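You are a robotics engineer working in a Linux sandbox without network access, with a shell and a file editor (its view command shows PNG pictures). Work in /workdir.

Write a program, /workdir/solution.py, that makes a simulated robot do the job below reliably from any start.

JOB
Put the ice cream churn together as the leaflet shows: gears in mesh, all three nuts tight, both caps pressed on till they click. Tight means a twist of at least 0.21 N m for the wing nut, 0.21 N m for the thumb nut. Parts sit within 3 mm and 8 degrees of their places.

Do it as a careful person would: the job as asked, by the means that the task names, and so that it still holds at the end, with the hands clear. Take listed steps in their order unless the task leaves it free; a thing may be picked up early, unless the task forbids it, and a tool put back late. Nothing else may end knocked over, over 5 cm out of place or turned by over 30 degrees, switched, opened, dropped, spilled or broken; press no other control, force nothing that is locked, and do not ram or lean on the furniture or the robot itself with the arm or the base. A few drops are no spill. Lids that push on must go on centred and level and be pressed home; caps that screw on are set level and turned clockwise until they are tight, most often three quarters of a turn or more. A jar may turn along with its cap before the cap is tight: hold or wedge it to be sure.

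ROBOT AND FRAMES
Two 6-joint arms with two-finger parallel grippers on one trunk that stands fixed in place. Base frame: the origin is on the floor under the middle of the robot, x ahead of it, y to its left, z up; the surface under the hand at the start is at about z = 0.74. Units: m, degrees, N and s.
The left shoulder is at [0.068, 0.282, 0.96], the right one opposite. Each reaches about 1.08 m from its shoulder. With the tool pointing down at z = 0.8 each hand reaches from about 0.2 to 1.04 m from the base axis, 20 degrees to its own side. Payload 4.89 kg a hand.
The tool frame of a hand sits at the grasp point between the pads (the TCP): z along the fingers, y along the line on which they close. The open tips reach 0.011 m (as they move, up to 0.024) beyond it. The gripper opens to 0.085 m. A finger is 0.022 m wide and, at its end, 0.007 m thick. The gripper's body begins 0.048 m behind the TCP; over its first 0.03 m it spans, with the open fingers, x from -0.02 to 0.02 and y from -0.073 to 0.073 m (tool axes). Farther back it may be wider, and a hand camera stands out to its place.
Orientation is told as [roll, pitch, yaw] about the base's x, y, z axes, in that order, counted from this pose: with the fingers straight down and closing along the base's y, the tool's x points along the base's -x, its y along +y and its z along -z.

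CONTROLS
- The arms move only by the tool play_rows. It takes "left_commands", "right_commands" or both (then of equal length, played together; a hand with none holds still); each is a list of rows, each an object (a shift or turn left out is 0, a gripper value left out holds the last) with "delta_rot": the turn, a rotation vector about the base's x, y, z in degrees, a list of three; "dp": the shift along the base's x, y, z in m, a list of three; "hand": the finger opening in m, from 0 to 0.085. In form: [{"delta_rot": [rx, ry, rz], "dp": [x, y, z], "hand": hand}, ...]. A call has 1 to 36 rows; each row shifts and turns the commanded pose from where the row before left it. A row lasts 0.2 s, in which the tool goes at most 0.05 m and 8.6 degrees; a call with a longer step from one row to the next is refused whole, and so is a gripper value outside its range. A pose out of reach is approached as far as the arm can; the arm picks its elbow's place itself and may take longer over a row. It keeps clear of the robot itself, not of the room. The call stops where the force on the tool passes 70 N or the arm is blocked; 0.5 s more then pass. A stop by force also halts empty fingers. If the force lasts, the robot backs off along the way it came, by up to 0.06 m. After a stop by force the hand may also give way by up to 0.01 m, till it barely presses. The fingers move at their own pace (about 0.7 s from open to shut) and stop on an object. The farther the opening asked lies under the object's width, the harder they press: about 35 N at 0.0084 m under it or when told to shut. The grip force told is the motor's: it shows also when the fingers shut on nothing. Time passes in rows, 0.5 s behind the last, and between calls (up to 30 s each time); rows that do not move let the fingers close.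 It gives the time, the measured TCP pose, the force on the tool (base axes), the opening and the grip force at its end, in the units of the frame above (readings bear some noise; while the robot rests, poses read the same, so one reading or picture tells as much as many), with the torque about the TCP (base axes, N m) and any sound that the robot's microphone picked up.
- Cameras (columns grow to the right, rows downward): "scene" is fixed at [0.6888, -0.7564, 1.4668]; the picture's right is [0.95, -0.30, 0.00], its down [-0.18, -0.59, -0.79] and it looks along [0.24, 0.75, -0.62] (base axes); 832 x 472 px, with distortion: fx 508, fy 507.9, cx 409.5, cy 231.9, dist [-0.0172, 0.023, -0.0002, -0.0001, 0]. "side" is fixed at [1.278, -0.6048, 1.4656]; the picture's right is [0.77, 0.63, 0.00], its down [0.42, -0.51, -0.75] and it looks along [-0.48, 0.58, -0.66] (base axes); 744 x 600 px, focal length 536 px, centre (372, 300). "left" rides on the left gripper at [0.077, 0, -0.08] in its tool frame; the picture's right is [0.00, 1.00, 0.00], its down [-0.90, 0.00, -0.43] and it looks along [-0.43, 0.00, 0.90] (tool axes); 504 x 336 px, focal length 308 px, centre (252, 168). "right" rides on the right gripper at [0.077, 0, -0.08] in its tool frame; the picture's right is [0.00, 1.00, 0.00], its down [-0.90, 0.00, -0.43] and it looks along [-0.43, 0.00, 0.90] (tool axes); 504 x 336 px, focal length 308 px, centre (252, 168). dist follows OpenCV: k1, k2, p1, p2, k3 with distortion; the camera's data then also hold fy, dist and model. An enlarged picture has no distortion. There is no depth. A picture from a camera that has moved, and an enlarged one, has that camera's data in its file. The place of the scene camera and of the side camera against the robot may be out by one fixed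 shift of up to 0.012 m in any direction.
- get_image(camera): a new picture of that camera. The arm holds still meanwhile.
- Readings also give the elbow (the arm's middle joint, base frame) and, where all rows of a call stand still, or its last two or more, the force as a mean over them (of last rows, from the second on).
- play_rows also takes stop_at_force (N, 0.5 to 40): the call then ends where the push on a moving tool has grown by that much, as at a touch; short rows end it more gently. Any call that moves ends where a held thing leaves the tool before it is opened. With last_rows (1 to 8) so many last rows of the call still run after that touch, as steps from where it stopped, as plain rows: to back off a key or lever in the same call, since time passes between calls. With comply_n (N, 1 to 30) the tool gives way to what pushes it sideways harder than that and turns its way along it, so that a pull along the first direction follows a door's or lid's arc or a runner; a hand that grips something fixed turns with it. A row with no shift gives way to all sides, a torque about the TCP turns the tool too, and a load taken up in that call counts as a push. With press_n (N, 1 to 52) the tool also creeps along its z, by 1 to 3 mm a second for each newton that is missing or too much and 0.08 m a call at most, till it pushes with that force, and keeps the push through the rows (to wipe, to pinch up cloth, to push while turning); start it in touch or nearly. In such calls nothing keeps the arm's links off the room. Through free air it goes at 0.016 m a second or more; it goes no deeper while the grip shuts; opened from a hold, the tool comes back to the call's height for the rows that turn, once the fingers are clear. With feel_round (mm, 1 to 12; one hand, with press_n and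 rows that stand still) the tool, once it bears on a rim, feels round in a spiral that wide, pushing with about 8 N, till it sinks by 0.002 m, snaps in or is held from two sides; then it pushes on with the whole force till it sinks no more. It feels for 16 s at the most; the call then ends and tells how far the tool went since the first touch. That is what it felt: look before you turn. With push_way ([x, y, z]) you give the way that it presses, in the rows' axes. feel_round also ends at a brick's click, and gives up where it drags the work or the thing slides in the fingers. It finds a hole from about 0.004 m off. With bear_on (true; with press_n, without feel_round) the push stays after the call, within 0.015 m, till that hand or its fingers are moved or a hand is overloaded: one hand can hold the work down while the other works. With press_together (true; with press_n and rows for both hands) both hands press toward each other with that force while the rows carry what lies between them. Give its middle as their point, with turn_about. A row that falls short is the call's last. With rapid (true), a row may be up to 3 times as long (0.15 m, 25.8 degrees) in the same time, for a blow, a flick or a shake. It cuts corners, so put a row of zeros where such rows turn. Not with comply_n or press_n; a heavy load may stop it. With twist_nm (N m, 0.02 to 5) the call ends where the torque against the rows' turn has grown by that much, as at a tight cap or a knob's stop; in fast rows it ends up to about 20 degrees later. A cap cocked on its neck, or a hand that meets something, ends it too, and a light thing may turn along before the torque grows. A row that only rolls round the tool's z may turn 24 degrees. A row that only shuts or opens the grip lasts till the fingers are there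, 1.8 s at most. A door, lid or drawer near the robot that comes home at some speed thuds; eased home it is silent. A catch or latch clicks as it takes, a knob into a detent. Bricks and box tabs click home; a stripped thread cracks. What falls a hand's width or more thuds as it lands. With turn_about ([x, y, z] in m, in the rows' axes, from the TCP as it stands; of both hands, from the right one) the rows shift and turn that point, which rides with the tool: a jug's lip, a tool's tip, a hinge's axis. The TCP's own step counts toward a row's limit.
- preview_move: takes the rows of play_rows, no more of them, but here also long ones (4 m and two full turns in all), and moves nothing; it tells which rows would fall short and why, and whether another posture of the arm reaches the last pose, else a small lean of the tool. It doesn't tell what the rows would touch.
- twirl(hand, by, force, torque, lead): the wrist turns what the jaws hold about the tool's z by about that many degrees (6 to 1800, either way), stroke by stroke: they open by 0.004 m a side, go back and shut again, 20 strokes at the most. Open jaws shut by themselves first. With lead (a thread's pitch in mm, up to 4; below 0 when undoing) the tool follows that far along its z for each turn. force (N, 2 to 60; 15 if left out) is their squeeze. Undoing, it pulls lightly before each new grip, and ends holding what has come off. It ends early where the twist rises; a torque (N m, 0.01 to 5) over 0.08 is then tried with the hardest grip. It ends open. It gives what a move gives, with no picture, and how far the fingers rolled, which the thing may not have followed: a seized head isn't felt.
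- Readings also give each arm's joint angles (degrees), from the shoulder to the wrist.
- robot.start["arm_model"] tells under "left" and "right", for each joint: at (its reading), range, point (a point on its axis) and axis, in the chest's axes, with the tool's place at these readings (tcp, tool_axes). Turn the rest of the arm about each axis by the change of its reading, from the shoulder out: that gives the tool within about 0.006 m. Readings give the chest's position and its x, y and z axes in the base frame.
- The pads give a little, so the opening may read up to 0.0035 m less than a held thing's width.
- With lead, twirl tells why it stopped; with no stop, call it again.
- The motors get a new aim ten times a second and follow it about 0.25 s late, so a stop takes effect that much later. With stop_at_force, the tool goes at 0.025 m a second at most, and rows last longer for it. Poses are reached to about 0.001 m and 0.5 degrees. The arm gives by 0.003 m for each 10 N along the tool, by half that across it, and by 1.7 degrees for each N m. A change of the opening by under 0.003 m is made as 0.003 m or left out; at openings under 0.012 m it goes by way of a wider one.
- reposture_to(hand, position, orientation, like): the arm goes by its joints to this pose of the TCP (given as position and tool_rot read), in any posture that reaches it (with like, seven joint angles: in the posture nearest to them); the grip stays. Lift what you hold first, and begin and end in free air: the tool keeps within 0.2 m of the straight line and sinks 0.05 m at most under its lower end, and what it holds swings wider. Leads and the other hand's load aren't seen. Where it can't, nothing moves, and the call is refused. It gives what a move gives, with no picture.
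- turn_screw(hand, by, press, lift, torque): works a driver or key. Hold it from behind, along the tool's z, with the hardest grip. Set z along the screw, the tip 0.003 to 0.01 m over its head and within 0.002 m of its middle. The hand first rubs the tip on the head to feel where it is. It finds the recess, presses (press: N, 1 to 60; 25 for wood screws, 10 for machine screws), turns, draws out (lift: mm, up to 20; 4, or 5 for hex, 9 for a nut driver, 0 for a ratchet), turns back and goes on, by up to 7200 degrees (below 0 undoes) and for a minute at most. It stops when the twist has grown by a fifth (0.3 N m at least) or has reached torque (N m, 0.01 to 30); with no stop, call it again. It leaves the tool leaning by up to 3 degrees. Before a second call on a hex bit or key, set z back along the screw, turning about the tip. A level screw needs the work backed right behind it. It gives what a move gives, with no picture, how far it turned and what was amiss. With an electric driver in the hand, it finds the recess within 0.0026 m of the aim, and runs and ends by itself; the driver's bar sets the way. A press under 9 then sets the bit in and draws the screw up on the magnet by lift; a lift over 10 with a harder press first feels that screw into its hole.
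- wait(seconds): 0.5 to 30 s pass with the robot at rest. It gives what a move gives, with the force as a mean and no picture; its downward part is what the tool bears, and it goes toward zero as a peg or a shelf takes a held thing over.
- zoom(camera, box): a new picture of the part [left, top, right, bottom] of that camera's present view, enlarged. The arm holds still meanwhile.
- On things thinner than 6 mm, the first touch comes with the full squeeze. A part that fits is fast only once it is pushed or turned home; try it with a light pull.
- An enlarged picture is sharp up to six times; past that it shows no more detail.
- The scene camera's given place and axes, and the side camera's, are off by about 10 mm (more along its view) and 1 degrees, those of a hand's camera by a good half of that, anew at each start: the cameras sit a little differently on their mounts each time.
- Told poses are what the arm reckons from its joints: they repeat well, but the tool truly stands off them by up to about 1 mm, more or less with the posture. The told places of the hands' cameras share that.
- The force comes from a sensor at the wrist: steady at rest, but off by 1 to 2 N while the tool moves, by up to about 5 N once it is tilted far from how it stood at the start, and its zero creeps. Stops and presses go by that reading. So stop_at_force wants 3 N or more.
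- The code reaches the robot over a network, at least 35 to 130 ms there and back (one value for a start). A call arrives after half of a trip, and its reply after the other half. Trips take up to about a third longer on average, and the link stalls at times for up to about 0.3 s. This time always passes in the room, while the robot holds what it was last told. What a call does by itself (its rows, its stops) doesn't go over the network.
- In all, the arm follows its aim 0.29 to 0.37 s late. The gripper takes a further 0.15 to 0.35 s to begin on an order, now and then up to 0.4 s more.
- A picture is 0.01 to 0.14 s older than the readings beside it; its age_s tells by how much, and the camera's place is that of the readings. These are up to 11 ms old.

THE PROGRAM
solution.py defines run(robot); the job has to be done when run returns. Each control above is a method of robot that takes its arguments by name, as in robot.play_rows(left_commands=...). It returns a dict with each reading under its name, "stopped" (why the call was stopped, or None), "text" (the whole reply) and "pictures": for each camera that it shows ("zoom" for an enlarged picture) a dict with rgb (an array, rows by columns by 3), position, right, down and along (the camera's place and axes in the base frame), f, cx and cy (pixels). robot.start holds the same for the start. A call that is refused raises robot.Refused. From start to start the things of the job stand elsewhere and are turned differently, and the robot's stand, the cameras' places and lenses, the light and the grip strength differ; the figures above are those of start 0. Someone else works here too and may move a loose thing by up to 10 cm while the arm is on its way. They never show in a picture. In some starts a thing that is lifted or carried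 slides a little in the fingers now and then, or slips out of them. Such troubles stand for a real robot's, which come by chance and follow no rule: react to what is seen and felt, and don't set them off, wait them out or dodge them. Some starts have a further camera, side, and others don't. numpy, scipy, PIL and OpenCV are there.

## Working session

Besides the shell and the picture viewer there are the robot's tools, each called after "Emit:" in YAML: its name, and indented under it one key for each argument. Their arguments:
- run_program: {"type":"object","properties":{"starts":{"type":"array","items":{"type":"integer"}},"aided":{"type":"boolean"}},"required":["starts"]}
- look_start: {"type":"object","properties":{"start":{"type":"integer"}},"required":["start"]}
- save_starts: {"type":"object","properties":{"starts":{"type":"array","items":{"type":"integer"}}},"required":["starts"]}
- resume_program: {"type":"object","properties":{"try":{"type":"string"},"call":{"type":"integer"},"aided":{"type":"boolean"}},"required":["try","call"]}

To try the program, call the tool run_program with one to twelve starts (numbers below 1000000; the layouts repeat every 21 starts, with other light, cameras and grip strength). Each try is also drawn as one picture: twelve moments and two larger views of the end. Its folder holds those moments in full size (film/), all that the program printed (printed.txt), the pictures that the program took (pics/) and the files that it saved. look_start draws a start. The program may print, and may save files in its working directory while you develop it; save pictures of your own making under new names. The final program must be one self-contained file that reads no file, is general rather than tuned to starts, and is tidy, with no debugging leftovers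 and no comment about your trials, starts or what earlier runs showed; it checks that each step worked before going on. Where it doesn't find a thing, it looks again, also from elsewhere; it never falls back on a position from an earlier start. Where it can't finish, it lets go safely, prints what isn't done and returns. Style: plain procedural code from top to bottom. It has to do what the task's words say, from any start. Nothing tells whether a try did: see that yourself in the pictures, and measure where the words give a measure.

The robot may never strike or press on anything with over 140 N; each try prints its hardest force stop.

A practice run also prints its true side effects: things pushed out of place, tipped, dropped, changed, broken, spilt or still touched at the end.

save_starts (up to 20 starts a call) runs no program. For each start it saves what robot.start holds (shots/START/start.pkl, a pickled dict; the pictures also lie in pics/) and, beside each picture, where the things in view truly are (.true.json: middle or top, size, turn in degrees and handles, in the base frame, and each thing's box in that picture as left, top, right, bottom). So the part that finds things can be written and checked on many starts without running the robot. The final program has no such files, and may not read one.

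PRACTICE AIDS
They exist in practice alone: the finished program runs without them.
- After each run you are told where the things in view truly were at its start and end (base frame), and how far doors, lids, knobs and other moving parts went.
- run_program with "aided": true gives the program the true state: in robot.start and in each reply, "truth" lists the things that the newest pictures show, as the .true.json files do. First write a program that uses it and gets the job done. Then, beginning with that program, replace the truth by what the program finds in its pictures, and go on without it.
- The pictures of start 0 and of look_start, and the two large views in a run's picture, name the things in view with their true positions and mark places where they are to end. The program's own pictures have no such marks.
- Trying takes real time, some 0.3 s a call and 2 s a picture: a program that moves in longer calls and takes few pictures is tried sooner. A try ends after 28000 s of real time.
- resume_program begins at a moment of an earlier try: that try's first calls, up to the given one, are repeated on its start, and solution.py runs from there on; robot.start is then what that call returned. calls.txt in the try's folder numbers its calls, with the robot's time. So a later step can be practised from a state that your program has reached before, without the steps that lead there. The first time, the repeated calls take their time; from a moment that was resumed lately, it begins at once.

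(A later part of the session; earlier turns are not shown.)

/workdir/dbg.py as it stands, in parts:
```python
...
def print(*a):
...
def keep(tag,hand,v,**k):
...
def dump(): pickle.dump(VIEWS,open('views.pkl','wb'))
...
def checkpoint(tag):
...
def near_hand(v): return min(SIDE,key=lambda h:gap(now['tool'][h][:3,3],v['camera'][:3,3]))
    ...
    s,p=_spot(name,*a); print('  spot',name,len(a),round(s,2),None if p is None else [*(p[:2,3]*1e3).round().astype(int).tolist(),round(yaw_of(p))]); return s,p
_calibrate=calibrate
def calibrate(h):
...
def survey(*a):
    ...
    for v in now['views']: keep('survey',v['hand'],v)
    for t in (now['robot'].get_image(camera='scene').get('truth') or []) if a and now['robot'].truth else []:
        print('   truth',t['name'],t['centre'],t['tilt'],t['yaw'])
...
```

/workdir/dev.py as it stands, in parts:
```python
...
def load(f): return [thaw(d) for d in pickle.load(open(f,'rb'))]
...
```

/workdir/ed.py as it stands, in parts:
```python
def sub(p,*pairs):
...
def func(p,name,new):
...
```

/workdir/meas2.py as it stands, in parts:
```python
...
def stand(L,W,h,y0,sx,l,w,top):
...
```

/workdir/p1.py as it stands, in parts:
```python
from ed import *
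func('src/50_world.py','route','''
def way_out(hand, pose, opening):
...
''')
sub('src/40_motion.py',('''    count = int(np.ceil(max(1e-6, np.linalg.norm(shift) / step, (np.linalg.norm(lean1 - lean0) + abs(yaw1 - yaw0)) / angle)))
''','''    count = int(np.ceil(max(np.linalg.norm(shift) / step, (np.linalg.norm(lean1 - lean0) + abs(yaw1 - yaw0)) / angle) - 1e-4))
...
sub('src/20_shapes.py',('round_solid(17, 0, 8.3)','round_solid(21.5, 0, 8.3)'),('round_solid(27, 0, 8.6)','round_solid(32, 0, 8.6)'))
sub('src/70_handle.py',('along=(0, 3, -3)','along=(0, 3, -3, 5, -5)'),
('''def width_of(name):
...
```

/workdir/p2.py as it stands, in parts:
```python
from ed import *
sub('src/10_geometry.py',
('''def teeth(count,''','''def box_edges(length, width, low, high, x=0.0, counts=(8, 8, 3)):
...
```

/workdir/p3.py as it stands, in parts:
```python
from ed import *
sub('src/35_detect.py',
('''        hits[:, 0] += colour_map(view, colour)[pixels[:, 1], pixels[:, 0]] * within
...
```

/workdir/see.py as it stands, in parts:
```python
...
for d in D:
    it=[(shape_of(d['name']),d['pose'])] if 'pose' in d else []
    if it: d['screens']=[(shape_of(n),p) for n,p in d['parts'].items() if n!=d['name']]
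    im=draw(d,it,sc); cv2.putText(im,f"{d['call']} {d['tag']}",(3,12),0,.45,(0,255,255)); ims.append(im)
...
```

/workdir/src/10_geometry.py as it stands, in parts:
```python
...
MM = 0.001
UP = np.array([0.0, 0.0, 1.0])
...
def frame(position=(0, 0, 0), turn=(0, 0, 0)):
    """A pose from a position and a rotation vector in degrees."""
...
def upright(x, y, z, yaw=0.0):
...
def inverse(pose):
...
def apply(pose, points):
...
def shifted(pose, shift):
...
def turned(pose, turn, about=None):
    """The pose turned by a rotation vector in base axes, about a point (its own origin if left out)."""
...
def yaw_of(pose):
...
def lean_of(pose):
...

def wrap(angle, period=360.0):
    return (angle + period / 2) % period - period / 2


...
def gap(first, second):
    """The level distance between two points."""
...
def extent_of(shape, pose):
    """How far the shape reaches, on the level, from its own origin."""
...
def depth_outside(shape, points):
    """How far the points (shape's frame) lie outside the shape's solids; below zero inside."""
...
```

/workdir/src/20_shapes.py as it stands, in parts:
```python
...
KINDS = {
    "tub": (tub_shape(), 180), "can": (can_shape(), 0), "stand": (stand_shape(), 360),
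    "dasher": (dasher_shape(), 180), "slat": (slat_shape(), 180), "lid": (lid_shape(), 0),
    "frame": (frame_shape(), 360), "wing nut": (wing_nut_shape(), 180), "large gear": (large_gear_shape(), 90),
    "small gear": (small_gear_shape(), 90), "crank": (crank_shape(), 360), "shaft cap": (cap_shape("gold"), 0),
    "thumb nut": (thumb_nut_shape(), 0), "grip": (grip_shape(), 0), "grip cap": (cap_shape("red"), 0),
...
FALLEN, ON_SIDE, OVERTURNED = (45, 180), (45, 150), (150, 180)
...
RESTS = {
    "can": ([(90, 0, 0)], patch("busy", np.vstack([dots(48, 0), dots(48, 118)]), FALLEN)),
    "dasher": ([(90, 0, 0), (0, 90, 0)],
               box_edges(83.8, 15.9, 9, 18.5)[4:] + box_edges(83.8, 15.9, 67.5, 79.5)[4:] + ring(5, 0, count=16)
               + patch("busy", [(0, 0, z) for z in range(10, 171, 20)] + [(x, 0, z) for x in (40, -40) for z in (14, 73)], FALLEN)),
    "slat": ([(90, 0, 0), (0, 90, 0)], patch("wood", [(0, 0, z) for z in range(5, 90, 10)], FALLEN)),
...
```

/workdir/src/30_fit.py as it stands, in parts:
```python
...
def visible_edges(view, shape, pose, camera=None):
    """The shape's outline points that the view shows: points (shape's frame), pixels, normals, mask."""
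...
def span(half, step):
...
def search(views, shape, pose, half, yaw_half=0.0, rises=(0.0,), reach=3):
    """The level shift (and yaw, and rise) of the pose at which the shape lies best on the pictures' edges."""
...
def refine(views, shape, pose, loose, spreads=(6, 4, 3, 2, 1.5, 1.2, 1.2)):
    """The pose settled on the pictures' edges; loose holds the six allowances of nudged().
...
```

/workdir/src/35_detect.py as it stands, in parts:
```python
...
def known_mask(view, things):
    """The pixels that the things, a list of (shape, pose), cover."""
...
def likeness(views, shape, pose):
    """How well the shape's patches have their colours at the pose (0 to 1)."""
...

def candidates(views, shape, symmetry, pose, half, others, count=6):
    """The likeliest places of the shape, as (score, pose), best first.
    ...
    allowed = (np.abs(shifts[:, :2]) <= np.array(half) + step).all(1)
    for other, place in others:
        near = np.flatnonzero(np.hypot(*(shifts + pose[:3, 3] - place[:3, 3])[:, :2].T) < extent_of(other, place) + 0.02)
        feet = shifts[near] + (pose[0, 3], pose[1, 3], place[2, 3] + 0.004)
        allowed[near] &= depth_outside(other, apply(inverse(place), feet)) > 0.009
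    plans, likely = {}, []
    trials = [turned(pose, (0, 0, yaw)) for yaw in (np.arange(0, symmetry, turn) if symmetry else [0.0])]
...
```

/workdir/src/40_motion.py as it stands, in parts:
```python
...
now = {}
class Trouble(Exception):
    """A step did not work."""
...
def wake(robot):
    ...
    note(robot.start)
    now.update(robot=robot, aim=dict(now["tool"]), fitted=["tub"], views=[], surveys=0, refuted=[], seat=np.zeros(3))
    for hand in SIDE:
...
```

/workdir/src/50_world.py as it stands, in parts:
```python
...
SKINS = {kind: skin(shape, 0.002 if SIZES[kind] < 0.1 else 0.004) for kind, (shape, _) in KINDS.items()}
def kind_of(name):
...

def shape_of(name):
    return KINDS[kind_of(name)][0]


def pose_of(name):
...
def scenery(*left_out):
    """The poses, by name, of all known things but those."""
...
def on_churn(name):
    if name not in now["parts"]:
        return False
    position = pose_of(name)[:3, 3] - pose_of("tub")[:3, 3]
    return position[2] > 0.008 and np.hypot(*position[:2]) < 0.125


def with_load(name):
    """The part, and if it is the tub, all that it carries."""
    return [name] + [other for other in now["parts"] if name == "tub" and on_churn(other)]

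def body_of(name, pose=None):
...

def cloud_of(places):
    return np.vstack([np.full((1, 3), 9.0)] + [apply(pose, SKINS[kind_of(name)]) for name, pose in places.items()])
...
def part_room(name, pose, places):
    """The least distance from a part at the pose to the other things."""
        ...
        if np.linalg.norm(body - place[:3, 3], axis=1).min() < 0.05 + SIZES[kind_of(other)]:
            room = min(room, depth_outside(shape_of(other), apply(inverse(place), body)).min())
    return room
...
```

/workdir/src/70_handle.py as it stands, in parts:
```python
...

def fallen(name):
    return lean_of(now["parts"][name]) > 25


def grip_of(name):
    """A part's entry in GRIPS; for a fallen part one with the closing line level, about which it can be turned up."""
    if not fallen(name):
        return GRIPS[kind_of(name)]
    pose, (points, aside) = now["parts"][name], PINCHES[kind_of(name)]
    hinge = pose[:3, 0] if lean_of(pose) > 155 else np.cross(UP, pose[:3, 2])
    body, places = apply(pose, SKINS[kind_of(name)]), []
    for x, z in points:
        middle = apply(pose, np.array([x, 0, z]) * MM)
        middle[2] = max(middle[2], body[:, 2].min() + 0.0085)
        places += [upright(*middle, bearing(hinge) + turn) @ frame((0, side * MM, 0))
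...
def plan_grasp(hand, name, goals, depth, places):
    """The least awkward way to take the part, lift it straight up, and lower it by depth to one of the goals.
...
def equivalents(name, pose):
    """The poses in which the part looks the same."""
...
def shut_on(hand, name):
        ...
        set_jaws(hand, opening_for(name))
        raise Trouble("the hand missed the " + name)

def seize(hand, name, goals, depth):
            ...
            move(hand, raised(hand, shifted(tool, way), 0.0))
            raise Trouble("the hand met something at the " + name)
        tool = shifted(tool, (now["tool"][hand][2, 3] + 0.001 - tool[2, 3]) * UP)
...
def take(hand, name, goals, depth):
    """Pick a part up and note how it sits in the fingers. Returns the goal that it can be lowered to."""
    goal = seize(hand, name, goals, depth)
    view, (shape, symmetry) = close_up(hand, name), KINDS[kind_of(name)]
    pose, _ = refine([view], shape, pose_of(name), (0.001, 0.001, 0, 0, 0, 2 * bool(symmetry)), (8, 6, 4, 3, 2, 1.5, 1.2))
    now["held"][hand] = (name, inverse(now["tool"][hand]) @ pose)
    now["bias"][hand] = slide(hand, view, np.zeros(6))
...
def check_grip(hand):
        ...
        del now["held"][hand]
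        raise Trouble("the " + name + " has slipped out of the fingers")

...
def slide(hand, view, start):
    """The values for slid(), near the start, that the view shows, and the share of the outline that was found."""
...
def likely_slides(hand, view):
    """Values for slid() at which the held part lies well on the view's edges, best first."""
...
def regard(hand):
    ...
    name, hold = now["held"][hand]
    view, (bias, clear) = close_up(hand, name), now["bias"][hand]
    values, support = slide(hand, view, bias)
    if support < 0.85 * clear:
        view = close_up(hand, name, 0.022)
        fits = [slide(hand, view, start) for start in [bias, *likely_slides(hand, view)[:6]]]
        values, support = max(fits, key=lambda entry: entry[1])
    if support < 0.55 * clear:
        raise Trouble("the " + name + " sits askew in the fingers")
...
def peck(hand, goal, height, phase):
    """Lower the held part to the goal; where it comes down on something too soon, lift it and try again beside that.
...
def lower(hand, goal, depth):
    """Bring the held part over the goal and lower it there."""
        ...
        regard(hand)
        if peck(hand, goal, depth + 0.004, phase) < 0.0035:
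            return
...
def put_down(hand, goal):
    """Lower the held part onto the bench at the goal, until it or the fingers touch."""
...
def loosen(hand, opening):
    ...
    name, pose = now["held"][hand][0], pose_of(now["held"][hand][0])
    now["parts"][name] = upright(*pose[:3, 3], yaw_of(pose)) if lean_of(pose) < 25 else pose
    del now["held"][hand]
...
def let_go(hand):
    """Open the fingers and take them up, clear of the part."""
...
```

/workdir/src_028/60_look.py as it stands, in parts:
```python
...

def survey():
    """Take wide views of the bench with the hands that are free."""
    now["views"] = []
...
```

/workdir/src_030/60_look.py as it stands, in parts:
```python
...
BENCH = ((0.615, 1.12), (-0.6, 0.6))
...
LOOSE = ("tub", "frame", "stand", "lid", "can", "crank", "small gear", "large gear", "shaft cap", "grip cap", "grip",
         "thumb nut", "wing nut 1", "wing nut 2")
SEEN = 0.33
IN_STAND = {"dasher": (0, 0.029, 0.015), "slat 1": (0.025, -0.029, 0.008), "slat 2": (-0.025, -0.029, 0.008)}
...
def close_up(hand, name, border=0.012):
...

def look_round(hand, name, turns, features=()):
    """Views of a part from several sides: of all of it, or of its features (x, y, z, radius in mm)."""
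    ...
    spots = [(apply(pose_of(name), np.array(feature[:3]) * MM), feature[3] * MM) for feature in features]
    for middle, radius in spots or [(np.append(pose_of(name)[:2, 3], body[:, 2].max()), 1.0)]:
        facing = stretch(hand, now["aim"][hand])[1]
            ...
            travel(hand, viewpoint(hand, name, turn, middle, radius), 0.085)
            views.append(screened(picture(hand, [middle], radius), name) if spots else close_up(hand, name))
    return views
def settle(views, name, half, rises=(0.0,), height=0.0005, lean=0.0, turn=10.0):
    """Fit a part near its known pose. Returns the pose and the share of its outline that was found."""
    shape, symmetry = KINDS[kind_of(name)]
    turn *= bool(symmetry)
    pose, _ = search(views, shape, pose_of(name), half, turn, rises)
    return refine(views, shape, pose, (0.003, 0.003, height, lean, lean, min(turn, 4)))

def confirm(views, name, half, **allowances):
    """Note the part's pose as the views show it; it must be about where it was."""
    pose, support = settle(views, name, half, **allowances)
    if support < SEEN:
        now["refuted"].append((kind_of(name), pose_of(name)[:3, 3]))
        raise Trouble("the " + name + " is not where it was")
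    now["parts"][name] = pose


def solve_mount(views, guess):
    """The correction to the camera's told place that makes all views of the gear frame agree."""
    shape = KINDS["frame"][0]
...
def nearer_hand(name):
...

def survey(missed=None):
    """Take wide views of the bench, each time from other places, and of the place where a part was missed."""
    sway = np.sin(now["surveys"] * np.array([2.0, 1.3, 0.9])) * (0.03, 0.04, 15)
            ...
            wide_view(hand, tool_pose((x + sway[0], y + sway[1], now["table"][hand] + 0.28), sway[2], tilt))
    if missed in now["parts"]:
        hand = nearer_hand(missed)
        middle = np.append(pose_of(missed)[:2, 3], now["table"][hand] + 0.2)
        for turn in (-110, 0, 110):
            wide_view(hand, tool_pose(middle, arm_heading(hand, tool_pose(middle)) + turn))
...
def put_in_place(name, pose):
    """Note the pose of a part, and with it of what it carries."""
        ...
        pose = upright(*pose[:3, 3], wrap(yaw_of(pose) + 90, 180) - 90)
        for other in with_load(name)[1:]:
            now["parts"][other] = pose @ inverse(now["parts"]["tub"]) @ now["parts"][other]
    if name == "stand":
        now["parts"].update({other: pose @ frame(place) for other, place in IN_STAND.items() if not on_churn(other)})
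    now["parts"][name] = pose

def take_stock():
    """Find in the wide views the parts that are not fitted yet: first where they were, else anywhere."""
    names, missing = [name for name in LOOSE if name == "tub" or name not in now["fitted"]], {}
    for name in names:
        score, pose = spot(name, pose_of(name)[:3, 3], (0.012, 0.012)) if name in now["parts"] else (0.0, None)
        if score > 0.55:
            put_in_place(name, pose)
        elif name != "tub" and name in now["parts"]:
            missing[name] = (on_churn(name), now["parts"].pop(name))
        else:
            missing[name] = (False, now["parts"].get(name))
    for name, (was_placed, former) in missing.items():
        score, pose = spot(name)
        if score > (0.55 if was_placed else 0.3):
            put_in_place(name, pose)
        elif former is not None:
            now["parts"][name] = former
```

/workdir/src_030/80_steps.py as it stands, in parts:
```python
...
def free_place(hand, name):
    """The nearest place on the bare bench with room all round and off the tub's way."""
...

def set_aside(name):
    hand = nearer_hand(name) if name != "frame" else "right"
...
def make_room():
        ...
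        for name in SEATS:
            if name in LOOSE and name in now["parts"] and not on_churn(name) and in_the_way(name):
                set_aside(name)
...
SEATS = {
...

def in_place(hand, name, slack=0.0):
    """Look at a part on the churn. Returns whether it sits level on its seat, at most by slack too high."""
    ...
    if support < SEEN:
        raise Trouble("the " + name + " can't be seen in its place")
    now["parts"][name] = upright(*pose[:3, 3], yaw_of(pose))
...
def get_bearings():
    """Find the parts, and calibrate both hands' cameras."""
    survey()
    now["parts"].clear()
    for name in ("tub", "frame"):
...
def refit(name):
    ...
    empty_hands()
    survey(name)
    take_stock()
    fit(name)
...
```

View /workdir/v/a.png

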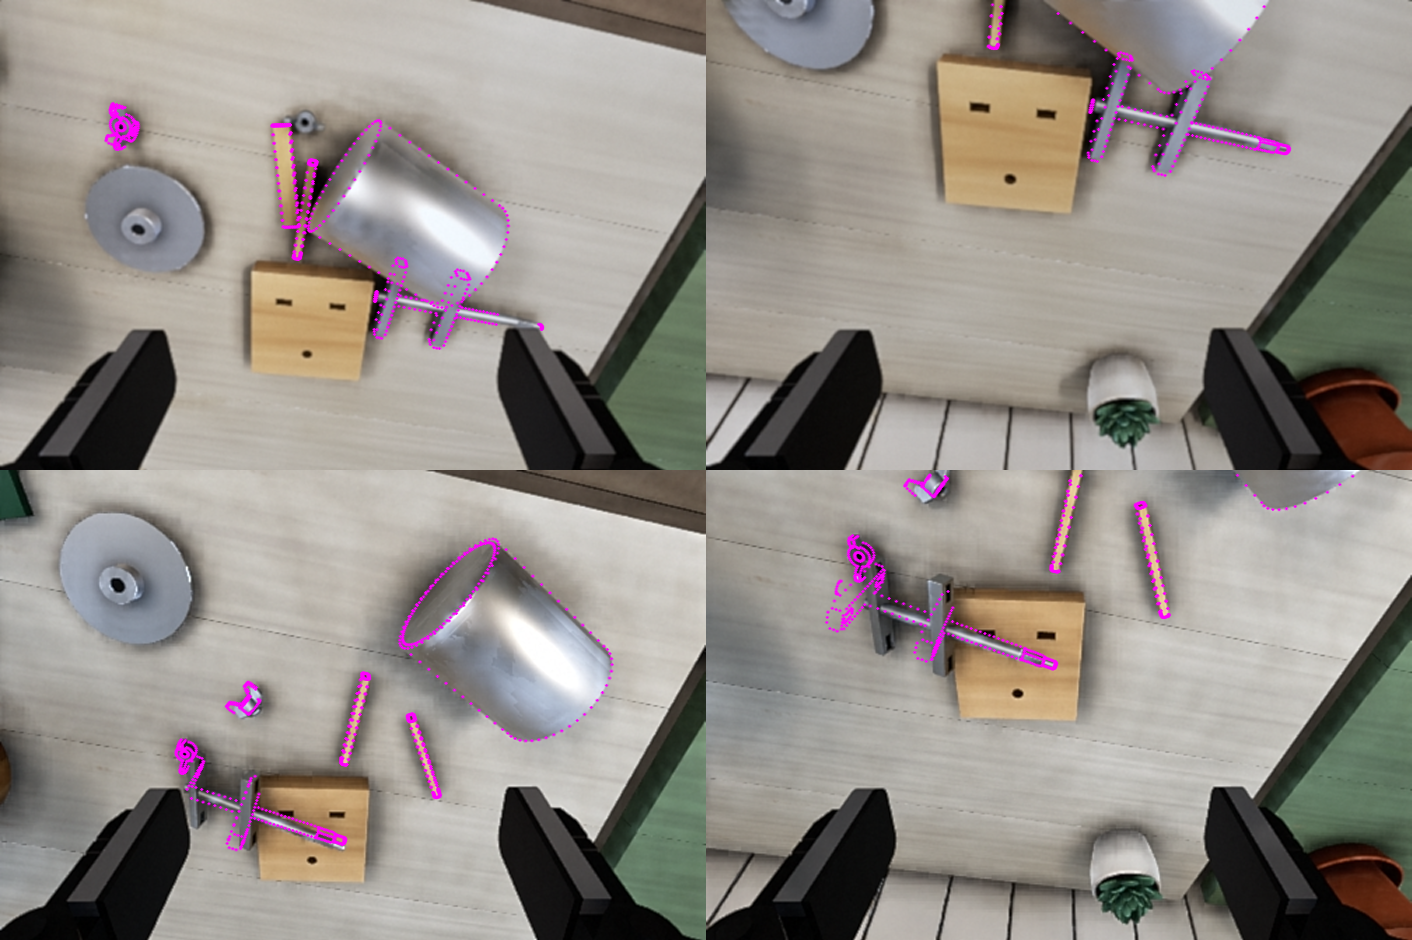

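```bash
cd /workdir && cat > p4.py <<'E'
from ed import *
sub('src/10_geometry.py',('''def wrap(angle''','''def toppled(pose):
    return lean_of(pose) > 45


def wrap(angle'''))
sub('src/35_detect.py',
('''def candidates(views, shape, symmetry, pose, half, others, count=6):''','''def candidates(views, shape, symmetry, pose, half, others, count):'''),
('''    for other, place in others:
        near = np.flatnonzero(np.hypot(*(shifts + pose[:3, 3] - place[:3, 3])[:, :2].T) < extent_of(other, place) + 0.02)
        feet = shifts[near] + (pose[0, 3], pose[1, 3], place[2, 3] + 0.004)
        allowed[near] &= depth_outside(other, apply(inverse(place), feet)) > 0.009
''','''    for other, place in others:
        near = np.flatnonzero(np.hypot(*(shifts + pose[:3, 3] - place[:3, 3])[:, :2].T) < extent_of(other, place) + 0.02)
        feet = shifts[near] + pose[:3, 3] + 0.003 * UP
        allowed[near] &= depth_outside(other, apply(inverse(place), feet)) > 0.002
'''))
sub('src/50_world.py',('''def shape_of(name):
    return KINDS[kind_of(name)][0]
''','''def fallen(name):
    return toppled(now["parts"][name])


def shape_of(name, pose=None):
    """A part's shape, with the edges that show as it lies at its known pose or at the one given."""
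    lies = toppled(now["parts"][name] if pose is None else pose) and kind_of(name) in RESTS
    return KINDS[kind_of(name)][0] + (RESTS[kind_of(name)][1] if lies else [])


def symmetry_of(name, pose):
    """The turn about the upright after which the part looks the same (0: any)."""
    return KINDS[kind_of(name)][1] if abs(pose[2, 2]) > 0.995 else 360
'''),
('''def cloud_of(places):''','''def middle_of(name, pose=None):
    body = body_of(name, pose)
    return (body.min(0) + body.max(0)) / 2


def laid(name, pose, spot):
    """The pose shifted so that the part rests on the spot, with its middle over it."""
    foot = np.append(middle_of(name, pose)[:2], apply(pose, SKINS[kind_of(name)])[:, 2].min())
    return shifted(pose, spot - foot)


def cloud_of(places):'''),
('depth_outside(shape_of(other), apply','depth_outside(shape_of(other, place), apply'))
sub('src/40_motion.py',('''fitted=["tub"], views=[], surveys=0, refuted=[], seat=np.zeros(3))''','''fitted=["tub"], views=[], surveys=0, refuted=[], seat=np.zeros(3),
               lost=set(), stowed={"dasher", "slat 1", "slat 2"})'''))
sub('src/60_look.py',
('''def look_round(hand, name, turns, features=()):''','''def look_round(hand, name, turns, features=(), border=0.012):'''),
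('''[(np.append(pose_of(name)[:2, 3], body[:, 2].max()), 1.0)]:''','''[(np.append(middle_of(name)[:2], body[:, 2].max()), 1.0)]:'''),
('''if spots else close_up(hand, name))''','''if spots else close_up(hand, name, border))'''),
('''    shape, symmetry = KINDS[kind_of(name)]
    turn *= bool(symmetry)
''','''    shape = shape_of(name)
    turn *= bool(symmetry_of(name, pose_of(name)))
'''),
('''    if support < SEEN:
        now["refuted"].append((kind_of(name), pose_of(name)[:3, 3]))
        raise Trouble("the " + name + " is not where it was")
    now["parts"][name] = pose
''','''    if support < SEEN:
        raise lost(name, "the " + name + " is not where it was")
    if name in now["fitted"]:
        now["parts"].update({other: shifted(pose_of(other), (pose - pose_of(name))[:3, 3] * (1, 1, 0))
                             for other in now["fitted"] if other != name})
    now["parts"][name] = pose
'''),
('''def confirm(views''','''def lost(name, message):
    """The trouble to raise when a part has to be looked for anew."""
    if name not in now["fitted"]:
        now["lost"].add(name)
    return Trouble(message)


def confirm(views'''),
('''def survey(missed=None):
    """Take wide views of the bench, each time from other places, and of the place where a part was missed."""''','''def survey():
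    """Take wide views of the bench, each time from other places, and of the places where parts were lost."""'''),
('''    if missed in now["parts"]:
        hand = nearer_hand(missed)
        middle = np.append(pose_of(missed)[:2, 3], now["table"][hand] + 0.2)
''','''    for name in sorted(now["lost"] & set(now["parts"])):
        hand = nearer_hand(name)
        middle = np.append(pose_of(name)[:2, 3], now["table"][hand] + 0.2)
'''),
('''                if other in''','''''') if False else ('''pose @ frame(place) for other, place in IN_STAND.items() if not on_churn(other)})''','''pose @ frame(IN_STAND[other]) for other in now["stowed"]})'''),
('''        for other in with_load(name)[1:]:
            now["parts"][other] = pose @ inverse(now["parts"]["tub"]) @ now["parts"][other]
''','''        change = pose @ inverse(now["parts"].get("tub", pose))
        now["parts"].update({other: change @ now["parts"][other] for other in with_load(name)[1:]})
        now["seat"] = apply(change, now["seat"])
'''),
('''    now["parts"][name] = pose


def take_stock''','''    now["parts"][name] = pose
    now["lost"].discard(name)


def take_stock'''))
func('src/60_look.py','spot','''
def spots(name, start, half, count=6, blocked=True):
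    """The likeliest places of a part in the wide views, as (score, pose): the start, shifted by up to half and turned."""
    others = [(shape_of(other), place) for other, place in scenery(*with_load(name), *now["lost"], "gripper").items()]
    for view in now["views"]:
        view.update(screens=others, camera=view["told"] @ now["correction"][view["hand"]])
        view["known"] = known_mask(view, others if toppled(start) else [])
    return candidates(now["views"], shape_of(name, start), symmetry_of(name, start), start, half, others * blocked, count)


def spot(name, middle=np.mean(BENCH, 1), half=np.ptp(BENCH, axis=1) / 2):
    """The likeliest standing place of a part on the bench, as (score, pose)."""
    start = upright(middle[0], middle[1], np.mean(list(now["table"].values())))
    return max(spots(name, start, half), key=lambda entry: entry[0], default=(0.0, None))
''')
func('src/60_look.py','take_stock','''
def take_stock():
    """Find in the wide views the parts that are not fitted yet: first where they were, else anywhere."""
    missing = []
    for name in LOOSE:
        if name == "tub" or name not in now["fitted"] and name not in now["lost"] and not on_churn(name):
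            score, pose = spot(name, pose_of(name)[:3, 3], (0.012, 0.012)) if name in now["parts"] else (0.0, None)
            if score <= 0.55 and (name == "tub" or name not in now["parts"]):
                score, pose = spot(name)
            if score > (0.35 if name == "tub" else 0.55):
                put_in_place(name, pose)
            elif name != "tub":
                missing.append(name)
    now["lost"].update(missing)
    for name in [name for name in (*LOOSE, *IN_STAND) if name in now["lost"]]:
        hunt(name)


# ---------------------------------------------------------------- finding a part that has fallen or was moved

def rests_of(name, spot):
    """The poses in which a part can rest on the spot."""
    turns = [(0, 0, 0)] * (name not in IN_STAND) + RESTS.get(kind_of(name), [[]])[0]
    return [laid(name, frame(turn=turn), spot) for turn in turns]


def merit(views, name, pose):
    """The pose settled on close views with some freedom in all directions, as (merit, pose)."""
    shape = shape_of(name, pose)
    pose, support = refine(views, shape, pose, (0.003, 0.003, 0.001, 2, 2, 4), (9, 6, 4, 3, 2, 1.5, 1.2))
    seen = sum(visible_edges(view, shape, pose)[3].mean() for view in views)
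    return support * np.sqrt(likeness(views, shape, pose) * min(1.0, seen / 0.5)), pose


def swing(views, name, pose, axis, half):
    """The resting part turned about an axis by up to half, and shifted a little, to lie best on the views' edges."""
    middle = middle_of(name, pose)
    foot = np.append(middle[:2], apply(pose, SKINS[kind_of(name)])[:, 2].min())
    arm = np.linalg.norm(np.cross(body_of(name, pose) - middle, axis), axis=1).max()
    trials = [laid(name, turned(pose, angle * axis), foot) for angle in span(half, min(12.0, np.degrees(0.0025 / arm)))]
    return max((search(views, shape_of(name, pose), trial, 0.014, reach=7) for trial in trials), key=lambda entry: entry[1])[0]


def best_lie(views, name, guess):
    """How a part lies near the guess, as close views show it: in any of its rests, or propped on something."""
    foot = np.append(middle_of(name, guess)[:2], apply(guess, SKINS[kind_of(name)])[:, 2].min())
    poses = [swing(views, name, rest, UP, symmetry_of(name, rest) / 2) for rest in rests_of(name, foot)]
    poses.append(swing(views, name, guess, UP, 10))
    fits = [merit(views, name, pose) for pose in poses]
    for score, pose in sorted(fits, key=lambda entry: -entry[0])[:2]:
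        for half in (32, 12):
            for axis in range(3):
                pose = swing(views, name, pose, pose[:3, axis], half)
        score, pose = merit(views, name, pose)
        fits.append((score - 0.05, pose))
    score, pose = max(fits, key=lambda entry: entry[0])
    return score, upright(*pose[:3, 3], yaw_of(pose)) if lean_of(pose) < 5 else pose


def inspect(name, guess):
    """Look closely at where a part may be, and note how it lies there. Returns the merit of that."""
    now["parts"][name] = guess
    views = look_round(nearer_hand(name), name, (-110, 0, 110), border=0.022)
    score, now["parts"][name] = best_lie(views, name, guess)
    return score


def guesses(name):
    """Where the wide views suggest that a lost part is, likeliest first: on the bench, on the stand or on the churn."""
    table, tub = np.mean(list(now["table"].values())), pose_of("tub")[:3, 3]
    last = pose_of(name)[:3, 3] if name in now["parts"] else None
    found = [entry for rest in rests_of(name, np.append(np.mean(BENCH, 1), table))
             for entry in spots(name, rest, np.ptp(BENCH, axis=1) / 2 + 0.02, 4)]
    if last is not None and name in SEATS:
        tops = [(pose_of("stand")[:3, 3] + 0.024 * UP, 0.07)] if "stand" in now["parts"] else []
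        tops += [(tub + height * UP, 0.13) for height in (0.134, 0.16) if height < 0.15 or "frame" in now["fitted"]]
        for spot, half in tops:
            for rest in rests_of(name, spot) if gap(spot, last) < 0.25 else ():
                found += [(0.8 * score, pose) for score, pose in spots(name, rest, (half, half), 4)
                          if abs(part_room(name, pose, scenery(name))) < 0.005]
        homes = [pose_of("stand") @ frame(IN_STAND[name])] if name in IN_STAND else []
        homes += [shifted(seat_of(name), SEATS[name][2] * MM * UP)] if SEATS[name][0] in now["fitted"] and "gear" not in name or on_churn(name) else []
        found += [(score + 0.1, pose) for home in homes for score, pose in spots(name, home, (0.004, 0.004), 1, False)]

    def weight(entry):
        middle = middle_of(name, entry[1])
        doubts = sum(kind == kind_of(name) and gap(place, middle) < 0.015 for kind, place in now["refuted"])
        return entry[0] * 0.7 ** doubts / (1 + (0.0 if last is None else gap(middle, last)) ** 2 / 0.3)

    picked = []
    for _, pose in sorted(found, key=lambda entry: -weight(entry)):
        if all(np.linalg.norm(middle_of(name, pose) - middle_of(name, other)) > 0.02 for other in picked):
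            picked.append(pose)
    return picked


def hunt(name):
    """Look closely at the likeliest places of a lost part, one after another, until it is clearly seen."""
    last, best = now["parts"].get(name), (0.4, None)
    for guess in guesses(name)[:4]:
        try:
            best = max(best, (inspect(name, guess), now["parts"][name]), key=lambda entry: entry[0])
        except Trouble as trouble:
            print("Trouble:", trouble)
        if best[0] > 0.55:
            break
        now["refuted"].append((kind_of(name), middle_of(name, guess)))
    now["parts"].pop(name, None)
    if best[1] is not None:
        put_in_place(name, best[1])
    elif last is not None:
        now["parts"][name] = last
''')
sub('src/70_handle.py',('''def fallen(name):
    return lean_of(now["parts"][name]) > 25


''',''),('if lean_of(pose) < 25 else pose','if not toppled(pose) else pose'),
('''        raise Trouble("the hand missed the " + name)''','''        raise lost(name, "the hand missed the " + name)'''),
('''            raise Trouble("the hand met something at the " + name)''','''            raise lost(name, "the hand met something at the " + name)'''),
('''        raise Trouble("the " + name + " has slipped out of the fingers")''','''        raise lost(name, "the " + name + " has slipped out of the fingers")'''),
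('''    view, (shape, symmetry) = close_up(hand, name), KINDS[kind_of(name)]
    pose, _ = refine([view], shape, pose_of(name), (0.001, 0.001, 0, 0, 0, 2 * bool(symmetry)), (8, 6, 4, 3, 2, 1.5, 1.2))
''','''    view, turn = close_up(hand, name, 0.016), 2 * bool(symmetry_of(name, pose_of(name)))
    pose, _ = refine([view], shape_of(name), pose_of(name), (0.001, 0.001, 0, 0, 0, turn), (8, 6, 4, 3, 2, 1.5, 1.2))
    now["stowed"].discard(name)
'''),
('''    view, (bias, clear) = close_up(hand, name), now["bias"][hand]
    values, support = slide(hand, view, bias)
    if support < 0.85 * clear:
        view = close_up(hand, name, 0.022)
        fits = [slide(hand, view, start) for start in [bias, *likely_slides(hand, view)[:6]]]
        values, support = max(fits, key=lambda entry: entry[1])
''','''    view, (bias, clear) = close_up(hand, name, 0.016), now["bias"][hand]
    values, support = slide(hand, view, bias)
    if support < 0.85 * clear or kind_of(name) == "slat":
        fits = [slide(hand, view, start) for start in likely_slides(hand, view)[:6]]
        values, support = max([(values, support + 0.03), *fits], key=lambda entry: entry[1])
'''),
('''        if peck(hand, goal, depth + 0.004, phase) < 0.0035:''','''        if peck(hand, goal, depth + 0.004, phase) < np.clip(depth / 5, 0.0035, 0.013):'''))
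func('src/80_steps.py','set_aside','''
def ways_up(hand, name):
    """Goals for a fallen part: upright if the hand can turn it that far, else on its side, else as it lies but in the clear."""
    pose, spot = pose_of(name), free_place(hand, name)[:3, 3]
    alike = [pose, pose @ frame((0, 0, 0.09), (180, 0, 0))] if kind_of(name) == "slat" else [pose]
    stages = [[np.eye(4)], [pose]]
    if lean_of(pose) > OVERTURNED[0]:
        alike = [pose @ upright(0, 0, 0, turn) for turn in range(0, 1 if name.startswith("wing") else 180, 45)]
        stages[0] = [frame(turn=(side * (72 if name == "large gear" else 90), 0, 0)) for side in (1, -1)]
    for stage in stages:
        goals = [laid(name, turned(lie, (0, 0, yaw)), spot) for lie in stage for yaw in range(0, 360, 30)]
        if name in IN_STAND and not toppled(goals[0]):
            goals = equivalents(name, pose_of("stand") @ frame(IN_STAND[name]))
        plans = []
        for now["parts"][name] in alike:
            plans.append((plan_grasp(hand, name, goals, 0.02, scenery(name))[0], now["parts"][name]))
        cost, now["parts"][name] = min(plans, key=lambda entry: entry[0])
        if cost < np.inf:
            return goals
    raise lost(name, "there is no room to take the " + name)


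def set_aside(name):
    """Take a part to a free place, or back to the stand."""
    hand, was_fallen = nearer_hand(name) if name != "frame" else "right", fallen(name)
    if name in IN_STAND:
        confirm(look_round(hand, "stand", (-100, 0, 100)), "stand", 0.006)
    if was_fallen:
        goals = ways_up(hand, name)
    else:
        goals = equivalents(name, pose_of("stand") @ frame(IN_STAND[name]) if name in IN_STAND else free_place(hand, name))
    goal = take(hand, name, goals, 0.02)
    if name in IN_STAND and not toppled(goal):
        lower(hand, goal, 0.018)
        now["stowed"].add(name)
    else:
        put_down(hand, goal)
    let_go(hand)
    if was_fallen and name not in now["stowed"] and inspect(name, laid(name, pose_of(name), middle_of(name) * (1, 1, 0) + now["table"][hand] * UP)) < 0.45:
        raise lost(name, "the " + name + " did not stay where it was set down")
''')
sub('src/80_steps.py',('''    if name not in now["parts"]:
        raise Trouble("the " + name + " can't be found")
    hand = "right" if name in ("crank", "thumb nut") else nearer_hand(name)
    if on_churn(name) and not in_place(hand, name, SEATS[name][2] * MM):
        if name == "crank" and "gripper" in now["parts"]:
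            release_crank()
        set_aside(name)
    if not on_churn(name):
''','''    if name in now["lost"] or name not in now["parts"]:
        raise Trouble("the " + name + " can't be found")
    for _ in range(4):
        if fallen(name):
            set_aside(name)
    if fallen(name):
        raise lost(name, "the " + name + " does not stand up")
    hand = "right" if name in ("crank", "thumb nut") else nearer_hand(name)
    if at_seat(name) and not in_place(hand, name, SEATS[name][2] * MM):
        if name == "crank" and "gripper" in now["parts"]:
            release_crank()
        set_aside(name)
    if not at_seat(name):
'''),
('''def in_place(hand''','''def at_seat(name):
    return on_churn(name) and gap(pose_of(name)[:3, 3], seat_of(name)[:3, 3]) < 0.012


def in_place(hand'''),
('''        raise Trouble("the " + name + " can't be seen in its place")''','''        raise lost(name, "the " + name + " can't be seen in its place")'''),
('    survey(name)\n','    survey()\n'),
('''if name in LOOSE and name in now["parts"] and not on_churn(name) and in_the_way(name):''','''if name in LOOSE and name in now["parts"] and name not in now["lost"] and not on_churn(name) and in_the_way(name):'''))
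sub('dbg.py',('''_calibrate=calibrate''','''_best_lie=best_lie
def best_lie(views,name,guess):
    t=time.time(); s,p=_best_lie(views,name,guess); print(f'  #{now["robot"].n} lie {name} {s:.2f}',(middle_of(name,p)*1e3).round(),'lean',round(lean_of(p)),'from',(middle_of(name,guess)*1e3).round(),round(lean_of(guess)),f'{time.time()-t:.0f}s')
    for v in views: keep('lie '+name,near_hand(v),v,name=name,pose=p,guess=guess)
    return s,p
_guesses=guesses
def guesses(name):
    t=time.time(); G=_guesses(name); print('  guesses',name,[(*(middle_of(name,p)*1e3).round().astype(int).tolist(),round(lean_of(p))) for p in G[:5]],f'{time.time()-t:.0f}s'); return G
_calibrate=calibrate'''),("if a and now['robot'].truth else []:","if now['lost'] and now['robot'].truth else []:"))
sub('see.py',("it=[(shape_of(d['name']),d['pose'])]","it=[(shape_of(d['name'],d['pose']),d['pose'])]"),("(shape_of(n),p) for n,p","(shape_of(n,p),p) for n,p"))
E
python3 p4.py
cat > e.py <<'E'

def run(robot):
  try:
    wake(robot); now.setdefault('stowed',set()); now.setdefault('lost',set())
    names=['can','dasher','slat 1','slat 2','large gear','small gear','crank','grip','thumb nut','shaft cap','grip cap','wing nut 1','wing nut 2']
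    survey(); now['lost']=set(names); now['stowed']=set()
    if pose_of('wing nut 2')[1,3]<0: del now['parts']['wing nut 2']
    for name in names:
        hunt(name); print('HUNTED',name,name not in now['lost'])
    checkpoint('hunted')
  finally: dump()
E
for s in 13 15 16; do python3 -c "
import pickle;print(pickle.load(open('runs/031_start$s/state_end.pkl','rb'))[0])"; done; ./mk.sh e.py runs/031_start16/state_end.pkl
```

```text
277
295
292
resume at call 292
```

```bash
cd /workdir && ls && wc -l src/*.py && cat e.py && cat mk.sh && cat dbg.py && ls runs | tail -20
```

```text
X0.pkl
XS.pkl
__pycache__
a.txt
cal0.py
cal1.py
col.py
dbg.py
dev.py
e.py
ed.py
exp.py
geo0.pkl
geo1.pkl
m3.py
meas1.py
meas2.py
mk.sh
mon.txt
mont.py
p1.py
p2.py
p3.py
p4.py
pics
runs
see.py
shots
solution.py
src
src_028
src_030
src_old
start0
summ.py
summ2.py
summ3.py
t1.py
t10.py
t11.py
t12.py
t13.py
t2.py
t3.py
t4.py
t5.py
t6.py
t7.py
t8.py
t9.py
v
xl.py
xlib.py
  247 src/10_geometry.py
  163 src/20_shapes.py
  200 src/30_fit.py
  127 src/35_detect.py
  175 src/40_motion.py
  184 src/50_world.py
  311 src/60_look.py
  276 src/70_handle.py
  373 src/80_steps.py
 2056 total

def run(robot):
  try:
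    wake(robot); now.setdefault('stowed',set()); now.setdefault('lost',set())
    names=['can','dasher','slat 1','slat 2','large gear','small gear','crank','grip','thumb nut','shaft cap','grip cap','wing nut 1','wing nut 2']
    survey(); now['lost']=set(names); now['stowed']=set()
    if pose_of('wing nut 2')[1,3]<0: del now['parts']['wing nut 2']
    for name in names:
        hunt(name); print('HUNTED',name,name not in now['lost'])
    checkpoint('hunted')
  finally: dump()
#!/bin/bash
# usage: mk.sh exp.py [state.pkl] -> dev solution
cd /workdir; cat src/*.py dbg.py "$1" > solution.py
if [ -n "$2" ]; then python3 -c "
import sys,base64,zlib,pickle
b=open('$2','rb').read(); open('solution.py','a').write('\nSTATE=%r\n'%base64.b64encode(zlib.compress(b))); print('resume at call',pickle.loads(b)[0])"; fi
python3 -m py_compile solution.py


# ======== development helpers
import pickle, time, base64, zlib
np.set_printoptions(suppress=True,linewidth=200,precision=4)
VIEWS=[]; TRACE=False; LAST=['left']; STATE=None; T0=time.time()
import builtins
LOG=[]
def print(*a):
    if not LOG: LOG.append(open('log.txt','w'))
    builtins.print(*a,file=LOG[0],flush=True)
    if str(a[0]).startswith(('Trouble','Not done','The churn')): builtins.print(*[str(x)[:110] for x in a])
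class Counted:
    def __init__(s,r,n=0): s.r=r; s.n=n; s.start=r.start; s.Refused=r.Refused; s.truth=r.start.get('truth')
    def __getattr__(s,k):
        f=getattr(s.r,k)
        def call(**a):
            s.n+=1; r=f(**a)
            if r.get('truth'): s.truth=r['truth']
            if k not in('zoom','get_image'):
                h=a.get('hand') or ('left' if 'left_commands' in a else 'right' if 'right_commands' in a else LAST[0]); LAST[0]=h
                news=[l for l in extra(r) if l!=r['stopped']]
                if news: print(f'  #{s.n} NEWS',k,news)
                opts={x:y for x,y in a.items() if not x.endswith('commands')}
                if r.get('stopped') or TRACE or set(opts)-{'stop_at_force','twist_nm'}: print(f'  #{s.n}',k[:5],opts,line_of(r,h))
            return r
        return call
def line_of(r,h):
    return ' '.join(map(str,[h[0],r.get('t'),r[h+'_position'],r[h+'_tool_rot'],'F',r[h+'_contact_force'],'T',r[h+'_ft_torque'],'op',r[h+'_opening'],r[h+'_gripper_force'],(r['stopped'] or '').split('hand): ')[-1][:90 if 'changed by as much' not in (r['stopped'] or '') else 9]]))
def keep(tag,hand,v,**k):
    d={a:b for a,b in v.items() if a not in ('image','maps','screens','fingers')}
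    d.update(screens=[],tag=tag,hand=hand,tools=dict(now['tool']),openings=dict(now['opening']),parts=scenery(),held=dict(now['held']),call=now['robot'].n,**k); VIEWS.append(d); return v
def dump(): pickle.dump(VIEWS,open('views.pkl','wb'))
def extra(r):
    return [l for l in r['text'].split('\n') if not l.startswith(('t:','left_','right_','chest','left joints','right joints'))]
def brief(h,tag=''): print(tag,line_of(now['reply'],h))
def show(P,ref=None):
    if ref is not None: P=inverse(ref)@P
    l=np.cross(UP,P[:3,2]); return f'{(P[:3,3]*1e3).round(1)} yaw {yaw_of(P):.1f} lean {np.degrees(l[:2]).round(1)}'
def checkpoint(tag):
    print('CHECK',tag,'call',now['robot'].n,'t',now['reply'].get('t'),f'real {time.time()-T0:.0f}')
    st={k:v for k,v in now.items() if k not in('robot','reply')}; st['views']=[]
    pickle.dump((now['robot'].n,st),open(f'state_{tag.replace(" ","_")}.pkl','wb'))
def tr(*names):
    r=now['robot'].get_image(camera='scene')
    for t in r.get('truth',[]):
        if t['name'] in names: print('   truth',t['name'],t['centre'],t['foot_top_z'],t['tilt'],t['yaw'])
_wake=wake
def wake(robot):
    if STATE:
        n,st=pickle.loads(zlib.decompress(base64.b64decode(STATE))); now.clear(); now.update(st); now['robot']=Counted(robot,n); now['reply']=robot.start
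    else: _wake(Counted(robot))
def near_hand(v): return min(SIDE,key=lambda h:gap(now['tool'][h][:3,3],v['camera'][:3,3]))
_settle=settle
def settle(views,name,half,*a,**k):
    p,s=_settle(views,name,half,*a,**k); print(f'  #{now["robot"].n} settle{len(views)} {name} {s:.2f}',show(p),'moved',((p-pose_of(name))[:3,3]*1e3).round(1),round(wrap(yaw_of(p)-yaw_of(pose_of(name))),1))
    for v in views: keep('settle '+name,near_hand(v),v,name=name,pose=p)
    return p,s
_slide=slide
def slide(hand,view,*a):
    v,s=_slide(hand,view,*a); name=now['held'][hand][0]
    print(f'  #{now["robot"].n} slide {name} {s:.2f}',(v[:3]*1e3).round(2),v[3:].round(2),'op',now['opening'][hand]); keep('slide '+name,hand,view,name=name,pose=now['tool'][hand]@slid(hand,v))
    if not a[0].any(): truth(name,'take')
    return v,s
TN={'churn tub':'tub','cream can':'can','scraper slat':'slat','can lid':'lid','gear frame':'frame','crank arm':'crank','crank grip':'grip'}
def truth(name,tag):
    T=[t for t in now['robot'].truth or [] if TN.get(t['name'],t['name'])==kind_of(name)]
    if not T or name not in now['parts']: return
    P=pose_of(name); t=min(T,key=lambda t:gap(t['centre'],P[:3,3])); b=body_of(name,np.eye(4)); mid=apply(P,(b.min(0)+b.max(0))/2)
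    print(f'   TRUTH {tag} {name} off',((np.array(t['centre'])-mid)*1e3).round(1),'tilt',t.get('tilt'),'yaw',t.get('yaw'),'est',show(P))
_regard=regard
def regard(hand):
    name,hold=now['held'][hand]
    try: _regard(hand)
    finally:
        if hand in now['held']:
            if now['held'][hand][1] is not hold: print('  SLID',name,show(now['held'][hand][1],hold))
            truth(name,'regard')
_take=take
def take(hand,name,*a):
    g=_take(hand,name,*a); print(f'  #{now["robot"].n} took',name,hand,'tilt',round(180-lean_of(now['tool'][hand])),'roll',round(stretch(hand,now['tool'][hand])[1]),'op',now['opening'][hand],'N',now['reply'][hand+'_gripper_force']); return g
_peck=peck
def peck(hand,goal,*a):
    n=now['robot'].n; r=_peck(hand,goal,*a); print('  pecked',now['held'][hand][0],show(pose_of(now['held'][hand][0]),goal),'calls',now['robot'].n-n); return r
_spot=spot
def spot(name,*a):
    s,p=_spot(name,*a); print('  spot',name,len(a),round(s,2),None if p is None else [*(p[:2,3]*1e3).round().astype(int).tolist(),round(yaw_of(p))]); return s,p
_best_lie=best_lie
def best_lie(views,name,guess):
    t=time.time(); s,p=_best_lie(views,name,guess); print(f'  #{now["robot"].n} lie {name} {s:.2f}',(middle_of(name,p)*1e3).round(),'lean',round(lean_of(p)),'from',(middle_of(name,guess)*1e3).round(),round(lean_of(guess)),f'{time.time()-t:.0f}s')
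    for v in views: keep('lie '+name,near_hand(v),v,name=name,pose=p,guess=guess)
    return s,p
_guesses=guesses
def guesses(name):
    t=time.time(); G=_guesses(name); print('  guesses',name,[(*(middle_of(name,p)*1e3).round().astype(int).tolist(),round(lean_of(p))) for p in G[:5]],f'{time.time()-t:.0f}s'); return G
_calibrate=calibrate
def calibrate(h):
    _calibrate(h); print('  calib',h,show(now['correction'][h]),'table',round(now['table'][h]*1e3,2),'seen',round(now['parts']['frame'][2,3]*1e3,2))
_survey=survey
def survey(*a):
    _survey(*a)
    for v in now['views']: keep('survey',v['hand'],v)
    for t in (now['robot'].get_image(camera='scene').get('truth') or []) if now['lost'] and now['robot'].truth else []:
        print('   truth',t['name'],t['centre'],t['tilt'],t['yaw'])
_get_bearings=get_bearings
def get_bearings():
    if not STATE: _get_bearings(); checkpoint('found')
_fit=fit
def fit(name):
    if name in now['fitted']: return
    _fit(name); print('  fitted',name,show(pose_of(name),pose_of('tub'))); truth(name,'fitted'); checkpoint(name)
    if name==STOP_AFTER: raise SystemExit
_run=run; STOP_AFTER=None
def run(robot):
    try: _run(robot)
    except SystemExit: pass
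    finally: dump()
024_start0
025_start0
026_start0
027_start0
028_start0
029_start1
029_start2
029_start3
030_start10
030_start11
030_start4
030_start5
030_start6
030_start7
030_start8
030_start9
031_start12
031_start13
031_start15
031_start16
```

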